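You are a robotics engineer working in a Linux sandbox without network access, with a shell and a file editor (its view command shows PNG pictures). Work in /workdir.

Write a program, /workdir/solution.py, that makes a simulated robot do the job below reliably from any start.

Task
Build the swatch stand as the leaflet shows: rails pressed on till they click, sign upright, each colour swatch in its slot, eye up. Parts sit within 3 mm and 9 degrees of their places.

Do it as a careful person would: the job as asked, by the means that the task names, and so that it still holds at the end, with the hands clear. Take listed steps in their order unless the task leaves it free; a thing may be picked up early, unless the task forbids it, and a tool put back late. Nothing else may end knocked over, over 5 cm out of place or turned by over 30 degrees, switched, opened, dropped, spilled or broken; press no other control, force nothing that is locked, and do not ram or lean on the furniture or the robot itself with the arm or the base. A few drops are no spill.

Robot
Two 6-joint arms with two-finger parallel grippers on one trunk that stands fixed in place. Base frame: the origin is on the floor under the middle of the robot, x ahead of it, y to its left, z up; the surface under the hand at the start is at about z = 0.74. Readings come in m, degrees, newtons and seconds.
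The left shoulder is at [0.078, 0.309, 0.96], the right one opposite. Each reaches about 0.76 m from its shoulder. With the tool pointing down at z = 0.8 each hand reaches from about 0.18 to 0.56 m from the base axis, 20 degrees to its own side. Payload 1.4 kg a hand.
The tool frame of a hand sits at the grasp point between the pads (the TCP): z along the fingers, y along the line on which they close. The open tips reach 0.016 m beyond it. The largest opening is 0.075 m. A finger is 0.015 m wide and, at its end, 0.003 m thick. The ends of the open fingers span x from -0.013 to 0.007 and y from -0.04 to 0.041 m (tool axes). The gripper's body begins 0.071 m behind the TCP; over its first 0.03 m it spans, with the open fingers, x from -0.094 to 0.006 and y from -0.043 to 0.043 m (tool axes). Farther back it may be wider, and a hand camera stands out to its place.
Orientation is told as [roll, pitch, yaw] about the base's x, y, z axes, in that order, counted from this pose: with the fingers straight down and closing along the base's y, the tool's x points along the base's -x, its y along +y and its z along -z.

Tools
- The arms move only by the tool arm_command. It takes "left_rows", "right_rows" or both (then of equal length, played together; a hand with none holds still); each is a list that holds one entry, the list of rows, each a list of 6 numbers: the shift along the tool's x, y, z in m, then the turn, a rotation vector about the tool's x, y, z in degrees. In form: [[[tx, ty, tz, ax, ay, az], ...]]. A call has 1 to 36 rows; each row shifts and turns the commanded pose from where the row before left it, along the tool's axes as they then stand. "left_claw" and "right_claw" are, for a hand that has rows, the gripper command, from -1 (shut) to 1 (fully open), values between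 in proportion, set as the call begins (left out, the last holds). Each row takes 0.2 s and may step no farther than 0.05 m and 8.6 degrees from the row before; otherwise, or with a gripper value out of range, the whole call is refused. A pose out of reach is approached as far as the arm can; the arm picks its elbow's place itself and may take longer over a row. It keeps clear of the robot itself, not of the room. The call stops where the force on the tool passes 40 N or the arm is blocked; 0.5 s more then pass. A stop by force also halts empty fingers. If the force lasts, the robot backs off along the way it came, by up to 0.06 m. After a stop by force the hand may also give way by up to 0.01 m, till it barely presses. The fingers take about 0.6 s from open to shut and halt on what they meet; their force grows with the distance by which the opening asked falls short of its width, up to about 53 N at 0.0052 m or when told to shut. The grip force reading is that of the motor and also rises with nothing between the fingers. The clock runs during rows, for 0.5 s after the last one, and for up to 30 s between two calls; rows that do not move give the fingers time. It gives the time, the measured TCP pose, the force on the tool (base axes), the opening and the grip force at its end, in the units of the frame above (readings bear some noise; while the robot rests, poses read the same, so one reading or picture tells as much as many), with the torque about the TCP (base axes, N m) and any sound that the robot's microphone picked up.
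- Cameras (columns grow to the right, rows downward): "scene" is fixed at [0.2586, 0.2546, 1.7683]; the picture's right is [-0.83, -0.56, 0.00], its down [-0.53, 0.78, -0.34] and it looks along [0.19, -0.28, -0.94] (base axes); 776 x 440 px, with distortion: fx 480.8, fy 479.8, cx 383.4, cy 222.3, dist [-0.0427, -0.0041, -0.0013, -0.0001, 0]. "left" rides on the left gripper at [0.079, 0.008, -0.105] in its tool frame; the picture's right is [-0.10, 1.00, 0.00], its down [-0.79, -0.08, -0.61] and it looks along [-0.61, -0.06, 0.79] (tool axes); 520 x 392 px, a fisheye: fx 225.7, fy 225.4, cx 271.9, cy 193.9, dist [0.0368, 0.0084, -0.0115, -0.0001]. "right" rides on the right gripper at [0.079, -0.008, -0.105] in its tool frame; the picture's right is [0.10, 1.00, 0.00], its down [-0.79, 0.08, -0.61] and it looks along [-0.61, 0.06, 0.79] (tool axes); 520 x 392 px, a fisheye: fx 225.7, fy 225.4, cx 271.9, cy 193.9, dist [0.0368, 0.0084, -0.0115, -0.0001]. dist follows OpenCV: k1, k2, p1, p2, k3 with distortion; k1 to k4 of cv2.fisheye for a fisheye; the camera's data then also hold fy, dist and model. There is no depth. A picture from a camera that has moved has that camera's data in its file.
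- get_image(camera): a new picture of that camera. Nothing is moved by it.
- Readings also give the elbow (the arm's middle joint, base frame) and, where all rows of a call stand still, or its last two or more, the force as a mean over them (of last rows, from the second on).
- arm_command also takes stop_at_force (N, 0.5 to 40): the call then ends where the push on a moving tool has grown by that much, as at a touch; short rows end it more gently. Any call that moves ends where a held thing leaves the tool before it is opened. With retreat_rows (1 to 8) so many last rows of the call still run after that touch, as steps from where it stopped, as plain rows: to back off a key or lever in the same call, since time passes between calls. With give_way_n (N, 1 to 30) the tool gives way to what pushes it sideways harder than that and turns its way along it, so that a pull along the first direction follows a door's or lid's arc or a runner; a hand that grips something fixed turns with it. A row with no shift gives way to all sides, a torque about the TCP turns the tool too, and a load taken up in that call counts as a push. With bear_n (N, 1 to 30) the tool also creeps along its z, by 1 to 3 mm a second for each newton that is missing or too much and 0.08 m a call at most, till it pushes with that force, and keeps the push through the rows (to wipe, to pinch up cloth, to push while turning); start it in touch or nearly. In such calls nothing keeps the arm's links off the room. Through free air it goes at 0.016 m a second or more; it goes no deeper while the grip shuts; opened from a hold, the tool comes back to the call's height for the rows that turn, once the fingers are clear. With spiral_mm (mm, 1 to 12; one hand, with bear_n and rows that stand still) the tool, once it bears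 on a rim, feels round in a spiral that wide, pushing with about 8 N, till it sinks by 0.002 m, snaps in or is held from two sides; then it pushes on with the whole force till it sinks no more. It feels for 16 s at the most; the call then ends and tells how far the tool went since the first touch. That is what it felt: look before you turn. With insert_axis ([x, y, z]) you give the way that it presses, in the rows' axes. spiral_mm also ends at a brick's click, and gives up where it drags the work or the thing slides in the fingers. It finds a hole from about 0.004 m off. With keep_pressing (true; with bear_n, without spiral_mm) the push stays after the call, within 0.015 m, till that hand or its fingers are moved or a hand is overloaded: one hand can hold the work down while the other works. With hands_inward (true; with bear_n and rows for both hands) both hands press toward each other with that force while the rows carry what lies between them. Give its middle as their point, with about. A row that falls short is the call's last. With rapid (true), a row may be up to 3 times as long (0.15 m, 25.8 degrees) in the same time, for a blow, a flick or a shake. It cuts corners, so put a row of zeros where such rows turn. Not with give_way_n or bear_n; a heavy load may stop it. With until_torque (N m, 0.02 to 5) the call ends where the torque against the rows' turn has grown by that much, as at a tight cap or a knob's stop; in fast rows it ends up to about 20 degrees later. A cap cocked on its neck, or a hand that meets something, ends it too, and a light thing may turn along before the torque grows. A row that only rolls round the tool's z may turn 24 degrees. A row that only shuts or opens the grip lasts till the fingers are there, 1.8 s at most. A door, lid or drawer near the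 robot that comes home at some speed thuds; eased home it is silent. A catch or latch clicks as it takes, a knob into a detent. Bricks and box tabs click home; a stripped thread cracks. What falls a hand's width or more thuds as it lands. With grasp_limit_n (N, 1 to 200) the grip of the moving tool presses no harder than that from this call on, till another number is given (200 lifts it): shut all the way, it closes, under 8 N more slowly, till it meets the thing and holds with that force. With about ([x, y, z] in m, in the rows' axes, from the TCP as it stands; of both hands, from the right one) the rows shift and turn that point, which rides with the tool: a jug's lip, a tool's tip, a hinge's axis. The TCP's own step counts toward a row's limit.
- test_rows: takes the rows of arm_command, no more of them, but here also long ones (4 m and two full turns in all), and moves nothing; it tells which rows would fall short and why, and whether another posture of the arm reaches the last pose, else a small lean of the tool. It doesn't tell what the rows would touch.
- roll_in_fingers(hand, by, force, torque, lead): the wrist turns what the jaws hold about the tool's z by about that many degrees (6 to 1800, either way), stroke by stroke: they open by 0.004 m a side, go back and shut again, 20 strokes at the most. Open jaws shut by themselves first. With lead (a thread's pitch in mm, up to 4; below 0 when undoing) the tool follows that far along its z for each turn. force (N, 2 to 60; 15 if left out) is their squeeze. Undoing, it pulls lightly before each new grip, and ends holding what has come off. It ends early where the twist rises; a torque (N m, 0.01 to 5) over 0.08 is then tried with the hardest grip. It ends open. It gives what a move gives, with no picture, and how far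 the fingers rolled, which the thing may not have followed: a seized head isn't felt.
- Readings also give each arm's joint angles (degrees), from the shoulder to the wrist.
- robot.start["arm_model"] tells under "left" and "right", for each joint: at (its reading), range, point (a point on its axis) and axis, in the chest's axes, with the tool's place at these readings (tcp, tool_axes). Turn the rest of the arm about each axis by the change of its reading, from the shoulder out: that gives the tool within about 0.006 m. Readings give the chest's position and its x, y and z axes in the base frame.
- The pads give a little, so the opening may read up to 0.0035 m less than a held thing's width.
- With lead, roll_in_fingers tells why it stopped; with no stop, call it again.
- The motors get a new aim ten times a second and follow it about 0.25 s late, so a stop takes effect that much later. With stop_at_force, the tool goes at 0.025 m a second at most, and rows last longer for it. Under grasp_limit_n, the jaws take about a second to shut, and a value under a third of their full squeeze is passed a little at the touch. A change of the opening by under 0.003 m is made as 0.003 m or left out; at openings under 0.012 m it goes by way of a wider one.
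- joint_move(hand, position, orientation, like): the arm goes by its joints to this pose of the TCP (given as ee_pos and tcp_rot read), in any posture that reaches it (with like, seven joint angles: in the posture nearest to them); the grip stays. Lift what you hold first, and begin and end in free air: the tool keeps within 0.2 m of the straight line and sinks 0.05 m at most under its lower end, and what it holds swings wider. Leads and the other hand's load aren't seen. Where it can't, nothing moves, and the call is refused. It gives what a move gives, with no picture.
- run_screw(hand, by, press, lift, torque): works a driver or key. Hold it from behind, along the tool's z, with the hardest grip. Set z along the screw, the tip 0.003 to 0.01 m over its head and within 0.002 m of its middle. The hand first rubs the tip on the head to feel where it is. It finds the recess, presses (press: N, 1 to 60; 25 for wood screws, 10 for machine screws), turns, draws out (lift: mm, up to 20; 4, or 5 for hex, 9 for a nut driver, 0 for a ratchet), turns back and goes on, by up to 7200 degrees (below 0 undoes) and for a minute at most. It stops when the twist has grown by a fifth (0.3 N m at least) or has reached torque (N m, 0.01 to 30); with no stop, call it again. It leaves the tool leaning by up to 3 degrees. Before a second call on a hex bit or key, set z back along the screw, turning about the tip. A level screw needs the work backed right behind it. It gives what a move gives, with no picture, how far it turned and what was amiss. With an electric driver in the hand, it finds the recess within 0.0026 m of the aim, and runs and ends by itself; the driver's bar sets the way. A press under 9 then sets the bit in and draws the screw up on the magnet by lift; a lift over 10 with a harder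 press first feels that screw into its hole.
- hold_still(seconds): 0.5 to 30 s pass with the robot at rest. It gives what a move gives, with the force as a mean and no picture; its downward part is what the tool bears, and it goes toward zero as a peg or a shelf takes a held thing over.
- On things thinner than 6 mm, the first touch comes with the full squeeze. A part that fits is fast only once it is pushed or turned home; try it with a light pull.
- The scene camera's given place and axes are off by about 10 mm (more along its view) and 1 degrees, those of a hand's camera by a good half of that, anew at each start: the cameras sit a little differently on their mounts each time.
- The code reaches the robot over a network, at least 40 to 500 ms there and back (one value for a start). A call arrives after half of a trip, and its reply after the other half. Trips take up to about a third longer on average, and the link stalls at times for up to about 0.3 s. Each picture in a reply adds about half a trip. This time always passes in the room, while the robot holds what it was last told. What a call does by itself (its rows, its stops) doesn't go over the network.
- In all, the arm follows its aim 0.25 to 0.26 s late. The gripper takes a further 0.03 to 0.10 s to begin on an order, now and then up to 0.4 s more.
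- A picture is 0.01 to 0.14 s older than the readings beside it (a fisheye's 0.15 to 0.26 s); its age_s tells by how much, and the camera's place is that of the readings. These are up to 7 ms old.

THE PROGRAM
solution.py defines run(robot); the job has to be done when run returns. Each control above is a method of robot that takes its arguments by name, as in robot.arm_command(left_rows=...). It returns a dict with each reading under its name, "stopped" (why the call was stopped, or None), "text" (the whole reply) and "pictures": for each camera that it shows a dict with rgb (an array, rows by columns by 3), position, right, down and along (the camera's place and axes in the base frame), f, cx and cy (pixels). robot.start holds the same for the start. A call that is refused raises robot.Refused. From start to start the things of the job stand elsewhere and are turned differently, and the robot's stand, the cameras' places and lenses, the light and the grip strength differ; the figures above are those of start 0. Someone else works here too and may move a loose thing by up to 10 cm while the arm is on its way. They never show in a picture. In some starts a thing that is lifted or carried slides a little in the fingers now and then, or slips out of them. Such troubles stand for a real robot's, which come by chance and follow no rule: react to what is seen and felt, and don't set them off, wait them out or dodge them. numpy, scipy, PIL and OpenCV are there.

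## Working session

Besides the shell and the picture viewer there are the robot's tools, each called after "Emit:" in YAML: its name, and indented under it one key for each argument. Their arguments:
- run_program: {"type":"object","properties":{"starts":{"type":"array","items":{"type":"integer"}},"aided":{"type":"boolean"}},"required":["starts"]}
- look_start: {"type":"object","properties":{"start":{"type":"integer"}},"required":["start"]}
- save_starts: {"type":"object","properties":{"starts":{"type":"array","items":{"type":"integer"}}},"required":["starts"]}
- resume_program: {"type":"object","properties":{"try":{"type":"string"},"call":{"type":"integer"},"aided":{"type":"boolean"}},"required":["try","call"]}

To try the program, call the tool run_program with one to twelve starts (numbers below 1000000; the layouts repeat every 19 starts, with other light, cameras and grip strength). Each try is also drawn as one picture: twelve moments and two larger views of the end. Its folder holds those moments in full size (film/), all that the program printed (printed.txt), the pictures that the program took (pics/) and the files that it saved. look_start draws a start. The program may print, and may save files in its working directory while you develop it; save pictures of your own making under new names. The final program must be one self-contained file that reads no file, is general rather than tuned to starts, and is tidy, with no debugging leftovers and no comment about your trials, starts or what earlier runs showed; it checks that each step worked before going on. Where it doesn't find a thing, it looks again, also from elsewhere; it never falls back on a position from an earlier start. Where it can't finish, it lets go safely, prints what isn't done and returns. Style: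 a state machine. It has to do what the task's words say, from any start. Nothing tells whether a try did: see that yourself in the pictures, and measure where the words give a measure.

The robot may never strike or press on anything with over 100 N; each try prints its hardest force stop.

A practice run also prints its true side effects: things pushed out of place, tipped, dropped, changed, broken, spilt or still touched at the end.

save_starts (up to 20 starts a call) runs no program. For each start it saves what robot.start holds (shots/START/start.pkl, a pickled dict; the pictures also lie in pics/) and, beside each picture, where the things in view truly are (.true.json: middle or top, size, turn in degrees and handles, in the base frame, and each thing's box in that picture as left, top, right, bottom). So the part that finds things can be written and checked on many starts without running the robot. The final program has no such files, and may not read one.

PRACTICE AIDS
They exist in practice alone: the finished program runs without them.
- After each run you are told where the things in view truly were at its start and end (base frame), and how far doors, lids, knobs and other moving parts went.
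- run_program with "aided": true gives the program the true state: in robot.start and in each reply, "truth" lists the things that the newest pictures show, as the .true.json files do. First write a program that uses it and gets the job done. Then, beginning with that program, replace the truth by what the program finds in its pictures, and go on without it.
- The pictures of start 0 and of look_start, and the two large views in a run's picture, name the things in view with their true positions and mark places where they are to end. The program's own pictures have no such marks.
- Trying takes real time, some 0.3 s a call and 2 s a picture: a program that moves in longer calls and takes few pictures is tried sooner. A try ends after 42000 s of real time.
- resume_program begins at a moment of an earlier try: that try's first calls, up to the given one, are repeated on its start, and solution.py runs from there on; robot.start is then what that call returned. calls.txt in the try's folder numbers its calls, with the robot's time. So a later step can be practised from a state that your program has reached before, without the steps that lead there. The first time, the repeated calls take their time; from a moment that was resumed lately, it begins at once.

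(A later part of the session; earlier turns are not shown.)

```bash
cd /workdir; cat > dev/sd.sh <<'E'
for s in "$@"; do echo "=== $s"; awk '/# DROP/{f=1} f&&/TROUBLE|DROP|RECOVERED|FAILED|# scoop|nudged|located sign|Traceback/{print NR ":" $0}' runs/$s/say.txt | sed 's/  */ /g; s/TROUBLE the sign/T/; s/located sign/loc/' | grep -v "slipped out" | cut -c1-100 | head -${H:-24}; done
E
sh dev/sd.sh 048_start404 048_start405 048_start406 048_start407 048_start408 048_start409 048_start410 048_start411; for s in 400 401 402 403 404 405 406 407 408 409 410 411; do sed -n '1,/find_parts/p' runs/048_start$s/say.txt | grep -E "(hunt|see) [0-9]+ tray" | awk '{printf "%s ", $4} END{print ""}'; done
```

```text
=== 048_start404
989: # DROP lift [ 517.8 -220.5 810.8] -92.64
1009: # loc 0.85 [ 493.8 -221.7 763.6] 103.57 [ 1. 0.2 -0.1]
1022: # scoop 90 24.21 left 20.0 [ 30. 13.4 0. 20. 28. 1.5 742.1]
1070: # RECOVERED right [ 1. 1. 124.9]
1072: # DROP carry [ 498.9 -219.7 795. ] 88.09
1092: # loc 0.83 [ 487.4 -220.7 746.1] 87.71 [-0.9 0. 0.5]
1106: # scoop 0 0.0 left 20.0 [ 0. 16. 180. 20. 0. 8. 19.5]
1125: # RECOVERED left [ 1. 0. 125.5]
1130: # DROP carry [388.7 -82.4 808.1] 88.75
1150: # loc 0.89 [381.4 -84.1 779.9] 84.55 [-1. 0.1 0. ]
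1163: # scoop 0 25.66 left 28.0 [-30. 14.7 180. 20. -40. 2.2 770.9]
1164: # scoop -90 4.99 right 20.0 [ 0. 16. 180. 5. -4. 5.2 7.7]
1217: # RECOVERED left [ 1.1 -0.3 126.6]
=== 048_start405
1112: # DROP carry [ 516.3 -288.9 811.5] -95.97
1128: # loc 0.81 [ 513.2 -291.9 744.8] 83.78 [-0.9 0.1 0.5]
1141: # scoop 0 1.87 left 20.0 [ 0. 16. 180. 20. 0. 7.4 7.4]
1145: # TROUBLE the arm was stopped on its way
1160: # scoop 0 1.94 left 20.0 [ 0. 16. 180. 20. 0. 7.5 7.5]
1164: # TROUBLE the arm was stopped on its way
1179: # scoop 0 1.93 left 20.0 [ 0. 16. 180. 20. 0. 7.5 7.5]
1182: # TROUBLE the arms are in each other's way
1183: # FAILED
1184: # FAILED
=== 048_start406
1202: # DROP carry [ 544.8 -249.9 805.9] -89.78
1218: # loc 0.9 [ 534. -250.1 744.7] 90.57 [-0.9 -0. 0.4]
1231: # scoop 0 1.28 left 20.0 [ 0. 16. 180. 20. 0. 8. 15.7]
1253: # RECOVERED left [ 0.5 0. 128.1]
1265: # TROUBLE the arm was stopped on its way
1275: # RECOVERED left [ 0.5 0. 128.1]
1284: # DROP carry [ 425.5 -103.3 811. ] 90.65
1307: # loc 0.91 [393.9 -95.2 776.5] 91.53 [-1. -0. 0.]
1320: # scoop 0 23.86 right 28.0 [-30. 16. 0. 20. 36. 2.3 770.6]
1321: # scoop -90 3.13 right 20.0 [ 0. 16. 180. 20. -4. 6.9 15.6]
1393: # RECOVERED left [ 6.3 0. 120. ]
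1402: # DROP carry [ 430.6 -104.6 799.6] 91.3
1430: # loc 0.92 [413.4 -30.2 764.6] 96.07 [-1. -0.1 0. ]
1443: # scoop 0 23.82 right 20.0 [ 0. 13.4 0. 20. 28. 1.3 755. ]
1452: # TROUBLE the arm was stopped on its way
1469: # scoop 0 23.56 right 20.0 [ 0. 13.4 0. 20. 28. 1.3 755. ]
1477: # TROUBLE the arm was stopped on its way
1494: # scoop 0 23.78 right 20.0 [ 0. 13.4 0. 20. 28. 1.3 755. ]
1502: # TROUBLE the arm was stopped on its way
1503: # FAILED
1504: # FAILED
=== 048_start407
1057: # DROP lift [ 544.4 -245.5 804.5] -89.36
1073: # loc 0.83 [ 537.7 -244.9 744.7] 90.41 [-0.9 -0. 0.5]
1090: # scoop 0 0.95 left 20.0 [ 0. 16. 180. 20. 0. 8. 20.1]
1109: # RECOVERED left [ 1.7 -0. 126.1]
1123: # DROP carry [411.4 -85.4 809.8] 95.64
1139: # loc 0.89 [405.6 -74.5 774.1] 115.35 [-0.9 -0.4 0.1]
1152: # scoop 0 17.39 right 28.0 [ 0. 16. 0. -10. 24. 5.3 752.1]
1157: # TROUBLE the arm was stopped on its way
1173: # scoop 0 17.39 right 28.0 [ 0. 16. 0. -10. 24. 5.3 751.8]
1178: # TROUBLE the arm was stopped on its way
1194: # scoop 0 17.39 right 28.0 [ 0. 16. 0. -10. 24. 5.3 751.8]
1199: # TROUBLE the arm was stopped on its way
1200: # FAILED
1201: # FAILED
=== 048_start408
1224: # DROP carry [ 528.2 -339.3 807.6] -92.3
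1234: # loc 0.0 [ 521.8 -327.6 811.7] -96.18 [-0. 0. 1.]
1244: # loc 0.88 [ 522.8 -341.9 767.7] 87.88 [ 1. -0. -0.2]
1256: # scoop 180 28.69 right 14.0 [ 0. 8.2 0. -10. 12. 2.7 2.7]
1279: # T is not between the fingers
1297: # loc 0.82 [ 535.1 -341.9 763.4] 82.88 [ 1. -0.1 -0.2]
1309: # TROUBLE there is no way to take the sign
1326: # loc 0.83 [ 536.1 -345. 761.7] 82.82 [ 1. -0.1 -0.2]
1338: # TROUBLE there is no way to take the sign
1339: # FAILED
1340: # FAILED
=== 048_start409
934: # DROP lift [ 486.6 -243.8 807.4] -91.69
954: # loc 0.83 [ 487.2 -242.1 743.7] 88.54 [-0. -0. 1.]
959: # scoop 0 0.0 right 20.0 [ 0. 16. 0. 20. 0. 8. 854.2]
978: # RECOVERED right [ -3.3 -0. 125.3]
980: # DROP carry [ 478.4 -243.5 795.5] 88.41
1000: # loc 0.9 [ 445.3 -263.6 745.2] 87.95 [-0.9 0. 0.5]
1013: # scoop 0 0.0 left 20.0 [ 0. 16. 180. 20. 0. 8. 18.5]
1016: # TROUBLE the arms are in each other's way
1031: # scoop 0 0.0 left 20.0 [ 0. 16. 180. 20. 0. 8. 18.2]
1051: # RECOVERED left [ 0.9 -0. 126.1]
1055: # DROP carry [342.4 -71.6 813.2] 123.82
1066: # loc 0.72 [339.3 -41.2 767.7] 131.09 [ 0.8 0.7 -0.1]
1079: # scoop 0 50.05 left 20.0 [-30. 9.5 180. 20. 48. 0.6 753.3]
1080: # scoop -90 18.7 right 28.0 [ 30. 16. 0. 20. -28. 2.8 752.2]
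1132: # RECOVERED left [ 1. -0.4 125.1]
=== 048_start410
1065: # DROP carry [ 502.2 -229. 809.8] -90.96
1085: # loc 0.86 [ 500.6 -227.3 743.4] 89.94 [ 0. -0. 1.]
1090: # scoop 0 0.57 right 20.0 [ 0. 16. 0. 20. 0. 8. 854.4]
1110: # RECOVERED right [ -2.1 0. 126.2]
1114: # DROP carry [ 423.9 -188.5 816.9] -121.09
1134: # loc 0.75 [ 375.9 -306.5 765.5] 60.7 [ 0.9 -0.5 -0.1]
1147: # scoop 90 23.71 right 28.0 [ 0. 14.7 0. 20. 40. 2.2 22.2]
1195: # RECOVERED left [ -2.1 0. 123.5]
1197: # DROP carry [ 399.5 -110. 824. ] -91.28
1212: # loc 0.0 [386.3 -91.8 819.6] -91.12 [-0. 0. 1.]
1227: # loc 0.76 [ 263.5 -160.5 748.1] 83.63 [-1. 0.1 0. ]
1235: # TROUBLE it found no way there; nothing moved
1245: # TROUBLE it found no way there; nothing moved
1255: # TROUBLE it found no way there; nothing moved
1256: # FAILED
1257: # FAILED
=== 048_start411
1245: # DROP lift [ 530.9 -349.1 794.4] -89.81
1259: # loc 0.0 [ 526.2 -348.8 807.8] -89.84 [-0. -0. 1.]
1264: # loc 0.0 [ 526.2 -348.8 807.8] -89.84 [-0. -0. 1.]
1278: # loc 0.86 [ 519.1 -349.8 745. ] 89.48 [-0.9 0. 0.5]
1290: # scoop 0 2.01 right 20.0 [ 0. 16. 0. 20. 0. 8. 23.4]
1297: # TROUBLE the arm was stopped on its way
1312: # scoop 0 2.03 right 20.0 [ 0. 16. 0. 20. 0. 8. 23.4]
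1319: # TROUBLE the arm was stopped on its way
1334: # scoop 0 2.03 right 20.0 [ 0. 16. 0. 20. 0. 8. 23.3]
1341: # TROUBLE the arm was stopped on its way
1342: # FAILED
1343: # FAILED
1.42 0.92 0.85 0.87 1.35 0.91 0.86 0.93 
1.4 0.92 0.9 0.85 1.35 0.94 0.89 0.9 
1.13 0.73 0.63 0.73 1.25 0.84 0.84 0.81 
1.45 0.94 0.89 0.9 1.39 0.95 0.92 0.88 
1.4 0.89 0.9 0.79 1.36 0.96 0.91 0.82 
1.25 0.88 0.79 0.56 1.31 0.9 0.84 0.91 
1.43 0.91 0.87 0.81 1.28 0.83 0.9 0.91 
1.41 0.92 0.83 0.88 1.35 0.89 0.84 0.84 
1.4 0.9 0.91 0.89 1.34 0.91 0.87 0.85 
1.09 0.7 0.87 0.89 1.36 0.94 0.88 0.89 
1.13 0.73 0.78 0.72 1.36 0.85 0.9 0.82 
1.41 0.91 0.91 0.86 1.4 0.95 0.9 0.85 
```

```bash
cd /workdir/runs; for x in 405:1141 406:1446 407:1152 411:1290 409:1013; do s=${x%:*}; n=${x#*:}; echo "== $s"; sed -n "$n,$((n+7))p" 048_start$s/say.txt | grep -v "  see \|^==" | cut -c1-260; done; echo; sed -n 1116,1138p 048_start401/say.txt | grep -v "tray\|plinth"| cut -c1-140;  sed -n 1168,1187p 048_start401/say.txt | grep -v "tray\|plinth"| cut -c1-140; sed -n 1256,1279p 048_start408/say.txt | grep -v "tray\|plinth"| cut -c1-140
```

```text
== 405
  # scoop 0 1.87 left 20.0 [  0.   16.  180.   20.    0.    7.4   7.4]
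  # grasp sign 1.87 left 20.0 [  0.   16.  180.   20.    0.    7.4   7.4]
   539 r to [ 330. -340.  930.] err [ 1.6 -0.8  2.2] [-0.2 -0.4 -0.1] F [-0.  1. -1.] op 75.0
   540 l to [ 354.  -270.6  839.4] err [26.3 10.1 85.3] [-13.5  -6.3   8.7] F [ 0. 12. 10.] op 20.7
  # TROUBLE the arm was stopped on its way
   541 l to [330. 340. 930.] err [ -6.9 -13.5  -3.8] [-4.5  5.2 -1.9] F [ 2.  0. -1.] op 19.6
== 406
   593 l to [330. 340. 930.] err [ 3.   0.2 -2.2] [ 0.4  0.2 -0.2] F [ 2. -0. -0.] op 75.0
   !! unreachable [237.2 -38.3 821.3] (array([ 83.2,  23.2, 155.1, -41.6, -47.5,  48.3]), np.float64(19.88436600833319))
   !! unreachable [236.8 -42.2 811.5] (array([ 83.2,  26.3, 156. , -45.5, -47.5,  48.3]), np.float64(19.044349950196988))
   !! unreachable [236.2 -46.6 802.2] (array([ 83.2,  29.3, 156.8, -49.3, -47.5,  48.3]), np.float64(18.204333892060816))
   594 r play  [240.6 -28.1 890.7] F [-1.9, -0.4, 2.2] op 20.0  ["right hand out of reach, approached as far as the arm can: row 33 (row 33: the arm would meet the robot's body; short by 0.005 m and 0.0 degrees)", 'hardest press of base, trunk or arm so far: 4
   594 r to [236.2 -46.6 802.2] err [ 4.4 18.5 88.5] [-0.6 -0.5  0. ] F [-2. -0.  2.] op 20.0
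  # TROUBLE the arm was stopped on its way
== 407
  # scoop 0 17.39 right 28.0 [  0.   16.    0.  -10.   24.    5.3 752.1]
  # grasp sign 17.39 right 28.0 [  0.   16.    0.  -10.   24.    5.3 752.1]
   543 l to [330. 340. 930.] err [1.5 1.4 2.9] [ 0.4 -0.6  0.2] F [ 1. -0.  1.] op 75.0
   544 r play  [ 245.6 -115.8  918.4] F [-1.2, -0.5, 0.9] op 28.5  ["right hand out of reach, approached as far as the arm can: row 32 (row 32: the arm would meet the robot's body; short by 0.006 m and 0.0 degrees)"]
   544 r to [ 241.4 -134.7  818.9] err [ 4.2 18.9 99.4] [-0.2  0.1 -0.3] F [-1. -0.  1.] op 28.5
  # TROUBLE the arm was stopped on its way
   545 r to [ 330. -340.  930.] err [-0.  -0.8  1.8] [ 0.2 -0.2 -0.3] F [-0.  2.  1.] op 28.5
== 411
  # scoop 0 2.01 right 20.0 [ 0.  16.   0.  20.   0.   8.  23.4]
  # grasp sign 2.01 right 20.0 [ 0.  16.   0.  20.   0.   8.  23.4]
   !! unreachable [ 192.3 -329.2  824.2] (array([-104. ,   19.5,  172.3,   37.2,   39.4, -118.3]), np.float64(-0.3005654319987059))
   !! unreachable [ 194.5 -326.3  828.1] (array([-107.1,   19.5,  174.2,   37.6,   40.5, -122.2]), np.float64(-4.196764901179691))
   !! unreachable [ 197.3 -323.7  832.3] (array([-110.1,   19.5,  176. ,   38.1,   41.6, -126.1]), np.float64(-8.092964370360718))
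   558 r play  [ 243.9 -393.1  787. ] F [1.1, 0.6, 2.5] op 20.4  ["right hand out of reach, approached as far as the arm can: row 17 (row 17: the arm would meet the robot's body; short by 0.004 m and 3.0 degrees)"]
   558 r to [ 197.3 -323.7  832.3] err [ 46.6 -69.4 -45.2] [-84.9 -36.5 116.6] F [1. 1. 2.] op 20.4
  # TROUBLE the arm was stopped on its way
== 409
  # scoop 0 0.0 left 20.0 [  0.   16.  180.   20.    0.    8.   18.5]
  # grasp sign 0.0 left 20.0 [  0.   16.  180.   20.    0.    8.   18.5]
   464 r to [ 330. -340.  930.] err [1.  1.1 1.1] [-0.1 -0.2  0.1] F [ 1.  0. -1.] op 74.9
  # TROUBLE the arms are in each other's way
   466 l to [330. 340. 930.] err [-0.5  0.5  0. ] [0.  0.  0.1] F [1. 0. 0.] op 20.2

  # scoop 180 11.59 left 20.0 [ 30.   16.  180.   20.  -16.    3.   11.4]
  # grasp sign 11.59 left 20.0 [ 30.   16.  180.   20.  -16.    3.   11.4]
   489 r to [ 330. -340.  930.] err [-2.2  0.8 -2.1] [ 0.   0.3 -0.4] F [1. 0. 0.] op 74.9
   490 l to [ 409.4 -205.2  799.4] err [-0.6 -0.7  0.5] [-0.4 -0.  -0. ] F [1. 2. 2.] op 20.2
   see 491 sign 0.86 OK 216 d [1.2 0.  0.3] [-0.  -0.1  0.1]
   492 l to [ 441.2 -206.6  783.1] err [-1.7 -3.   8.3] [-1.3 -0.4 -0. ] F [-1.  2.  2.] op 20.2
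   see 493 sign 0.59 OK 179 d [-2.   0.  -0.9] [ 0.2  0.8 -0.3]
   see 493 sign 0.58 OK 206 d [-3.8  4.1 -0.2] [-0.2  0.6 -1.2]
  # track pushed 71.1 206
   494 l to [ 438.1 -202.2  783.3] err [ 0.6 -4.8  8. ] [-2.2 -0.5 -0.1] F [ 1. -2. -0.] op 19.8
   495 l to [ 460.1 -203.6  771.4] err [ -6.4 -12.9  19.2] [-1.8 -1.1 -1. ] F [-6.  5.  6.] op 19.8
   see 496 sign 0.48 OK 185 d [ 1.2 -3.5  3.1] [-0.4  0.2 -0.9]
   see 496 sign 0.76 OK 195 d [ 9.8 -5.3 -0.8] [ 0.1  0.3 -0.9]
  # track pushed 91.31 195
   497 l to [ 469.3 -208.8  771.3] err [ -1.9 -14.8  17.8] [-3.4 -1.1 -1.5] F [-6.  4.  7.] op 19.8
   498 l to [ 469.3 -208.8  771.3] err [ -1.5 -13.7  17.5] [-3.4 -1.4 -1.2] F [-5. -1.  8.] op 19.4
== 498 lift t 1762.9 cpu 297.29
   499 l play  [ 478.8 -202.8  773.3] F [-0.6, 0.2, 6.2] op 0.0  
   500 l play  [ 484.9 -202.6  782.5] F [1.7, -4.2, 5.0] op 19.4  
  # TROUBLE the sign is not between the fingers
  # scoop 90 16.59 left 20.0 [  0.   13.4   0.   20.   24.    2.4 742.6]
  # grasp sign 16.59 left 20.0 [  0.   13.4   0.   20.   24.    2.4 742.6]
   513 r to [ 330. -340.  930.] err [ 3.4 -0.8 -1.9] [-0.4 -1.1  0.2] F [2. 1. 0.] op 74.9
   514 l to [552.6 -84.  785.1] err [ -8.    3.5 -17.5] [ 1.2  2.  -0.2] F [-2.  0.  1.] op 20.2
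   see 515 sign 0.85 OK 188 d [3.7 0.5 0.2] [-1.3 -1.3  0.1]
   516 l to [ 548.  -115.2  770.4] err [ -0.1   6.5 -10. ] [0.9 1.1 0.8] F [-3.  4.  1.] op 20.2
   see 517 sign 0.79 OK 181 d [ 1.5 -4.1  0.7] [ 0.6 -0.6  0.4]
   518 l to [ 547.9 -115.2  770.4] err [ 0.4 -7.2 12.6] [ 0.  -0.7 -0.1] F [ 1.  0. -1.] op 20.2
   519 l to [ 544.7 -137.8  760.3] err [2.1 1.6 5.9] [-1.3 -0.4 -0.1] F [-2.  2.  3.] op 19.8
   see 520 sign 0.25 OK 229 d [-0.6 -0.7  0.3] [0.3 0.  0.2]
   see 520 sign 0.33 OK 231 d [-6.5  3.4 -0.1] [-0.   0.1  0.1]
   see 520 sign 0.79 OK 219 d [  0.7 -10.2  -7.8] [1.5 0.4 1.6]
  # track arm 76.02 219
   521 l to [ 544.9 -137.2  759.4] err [ 3.  -5.6  2.8] [-0.3 -1.6  0.7] F [3. 1. 2.] op 19.8
   522 l to [ 544.9 -137.2  759.4] err [-1.  -2.4  4. ] [0.4 0.1 0.2] F [ 1. -2. -1.] op 19.8
== 522 lift t 1851.7 cpu 325.45
   523 l play  [ 542.1 -138.5  760.7] F [1.1, -1.2, -0.7] op 0.0  
   524 l play  [ 542.1 -139.   763.6] F [-0.9, -0.4, -0.3] op 19.8  
  # TROUBLE the sign is not between the fingers
  # scoop 180 28.69 right 14.0 [  0.    8.2   0.  -10.   12.    2.7   2.7]
  # grasp sign 28.69 right 14.0 [  0.    8.2   0.  -10.   12.    2.7   2.7]
   555 r to [ 467.2 -334.2  797.8] err [8.8 1.7 8.8] [ 0.6 -3.4  0.1] F [-2. -1.  5.] op 13.8
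   see 556 sign 0.64 OK 113 d [ 1.2 -0.4 -0.4] [0.  0.1 0.1]
   see 556 sign 0.63 OK 113 d [ 2.6 -0.8 -1.1] [0.1 0.2 0. ]
   557 r to [ 499.3 -335.2  783.1] err [ 6.4  2.3 14.9] [ 0.8 -3.4  0.7] F [-7.  1. 10.] op 14.0
   see 558 sign 0.63 OK 166 d [-0.2 -1.  -1.2] [ 0.1  0.3 -0.2]
   see 558 sign 0.68 OK 169 d [ 0.4 -1.1 -1.5] [ 0.1  0.3 -0.3]
   559 r to [ 499.5 -335.4  783.2] err [ 7.   2.4 14.4] [ 0.8 -3.4  0.7] F [-8.  1. 13.] op 13.8
   560 r to [ 522.2 -335.9  772.6] err [ 9.   3.  21.8] [ 0.8 -4.7 -0. ] F [-13.   1.  17.] op 13.8
   see 561 sign 0.22 OK 168 d [3.8 0.5 3.7] [-0.4 -0.5  0.6]
   see 561 sign 0.52 OK 188 d [11.1 -2.5  0.8] [-0.  -0.  -1.5]
  # track pushed 62.81 188
   see 561 sign 0.46 OK 160 d [ 9.  -4.3  2.3] [ 0.7  0.3 -0.5]
   hunt 561 sign 0.63 [ 550.9 -348.3  768.7] 87.12 up [ 1.  -0.  -0.2]
   562 r to [ 532.3 -337.9  772.7] err [ 9.8  3.6 19.6] [ 0.5 -4.1  0.5] F [-13.   1.  20.] op 14.2
   563 r to [ 532.3 -337.9  772.7] err [ 9.2  3.  17.8] [ 0.4 -3.6  0.2] F [-12.   2.  21.] op 14.2
== 563 lift t 2018.3 cpu 334.37
   564 r play  [ 549.4 -336.2  799.2] F [-6.5, 1.8, 19.0] op 0.0  
   565 r play  [ 549.3 -336.2  799. ] F [-5.1, 1.6, 18.5] op 14.0  
  # TROUBLE the sign is not between the fingers
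```

```bash
cd /workdir; ls; ls v | tail -30; wc src/*; cat dev/stub.sh dev/stub2.sh; cat dev/sdrop.py; cat dev/sd.sh
```

```text
dev
k0.py
mont.py
pics
runs
shots
solution.py
src
start0
v
ckB.pk.res
cnA.pk
cnB.pk
g0.png
g1.png
g2.png
g3.png
g4.png
lc
loc032
sg_047_start284.pk
sg_047_start288.pk
solution_030.py
solution_046.py
src_019
src_020
src_021
src_023
src_029
src_032
src_036
src_037
src_037pre
src_038
src_039
src_041
src_046
src_047
sw.pk
swing.pk
      0       0       0 src/__pycache__
   1011    6186   49761 src/a_base.py
    317    1909   15820 src/b_rig.py
    883    5565   47296 src/c_job.py
   2211   13660  112877 total
printf "import sys;sys.path.insert(0,'/workdir/dev')\nfrom devw import run\n" > /workdir/solution.py
printf "import sys;sys.path.insert(0,'/workdir/dev')\nfrom sdrop import run\n" > /workdir/solution.py
"""practice of the sign's recovery: empties the right tray, then lets the sign go several times"""
from devw import *
import devw,c_job
QUICK=True;DROPS=3;LIMIT=3
class Drop(Dev):
    def setup(s):
        if not hasattr(s,'rng'):
            s.num=int(os.getcwd().split('start')[-1]);s.rng=np.random.default_rng(s.num);s.left=DROPS;s.fuse=None;s.home=None
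    def step(s,state):
        s.setup();s.state=state.__name__
        if QUICK and s.state=='calibrate': k=s.num%4;c_job.TRAY_VIEWS=c_job.TRAY_VIEWS[k:]+c_job.TRAY_VIEWS[:k]
        if QUICK and s.state=='draw_plinth' and s.home is None:
            s.todo=[p for p in s.todo if p.T[1,3]<s.middle() and p in s.scene]
        if s.state=='draw_plinth' and s.home is None: s.home=s.sign.parent,s.sign.mean
        if s.troubles>LIMIT and s.todo and s.todo[0] is s.sign and not s.sign.parent: say('  # FAILED');return s.finish if s.state!='finish' else None
        if QUICK and s.state=='next_part' and s.todo and s.todo[0] is not s.sign and s.todo[0].parent in s.arms:
            p=s.todo.pop(0);a=p.parent;s.travel(a,tool_pose((250,560*a.side,900),70*a.side,10));a.held=None;s.scene.remove(p);p.put(None,pose((0,-2000,0)),np.zeros(6));s.grip(a,60)
            return s.next_part
        if s.state=='lift' and s.todo[0] is s.sign and s.left==DROPS: s.arm_fuse()
        if s.state=='carry' and s.todo[0] is s.sign and s.left<DROPS and s.fuse is None:
            say('  # RECOVERED',s.arm.name,inv(s.sign.mean)[:3,3]);s.troubles=0
            if s.left:
                a=s.arm;T=shifted(s.home[0].T@s.home[1],(-10,0,45))@inv(s.sign.mean)
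                if (T[1,0]<0)!=(a.side<0): T=shifted(s.home[0].T@s.home[1]@pose(rotation=rz(180)),(-10,0,45))@inv(s.sign.mean)
                s.travel(a,s.within_reach(a,T));s.arm_fuse(6);s.move(a,s.within_reach(a,shifted(a.T,20*UP)),rest=1)
        return super().step(state)
    def arm_fuse(s,skip=0):
        s.fuse=int(s.rng.integers(11,15) if s.rng.random()<.5 else s.rng.integers(15,30))-(10 if skip else 0);s.left-=1
    def play(s,arm,commands,opening=None,rest=3,**o):
        if arm.held is s.sign and getattr(s,'fuse',None) is not None and opening is None:
            left=s.fuse;s.fuse-=len(commands)
            if s.fuse<=0:
                s.fuse=None
                super().play(arm,commands[:left],rest=0);say('  # DROP',s.state,s.sign.T[:3,3],yaw_of(s.sign.T))
                super().play(arm,commands[left:left+2],arm.grip_width+4,rest=1);super().play(arm,[],0,rest=3)
                return super().play(arm,[],rest=1)
        return super().play(arm,commands,opening,rest,**o)
    def locate(s,thing,place,views):
        rb,rp,c=s.robot,s.reply,s.__class__;s.robot=None;s.reply={};s.__class__=Job
        for v in views: v.levels={0:v.levels[0]}
        pickle.dump((s,thing,place,views,getattr(s,'truth',None)),open(f'loc_{N[0]:04d}.pk','wb'));s.robot,s.reply,s.__class__=rb,rp,c
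        return super().locate(thing,place,views)
def run(robot): devw.run(robot,Drop)
for s in "$@"; do echo "=== $s"; awk '/# DROP/{f=1} f&&/TROUBLE|DROP|RECOVERED|FAILED|# scoop|nudged|located sign|Traceback/{print NR ":" $0}' runs/$s/say.txt | sed 's/  */ /g; s/TROUBLE the sign/T/; s/located sign/loc/' | grep -v "slipped out" | cut -c1-100 | head -${H:-24}; donewc: src/__pycache__: Is a directory
```

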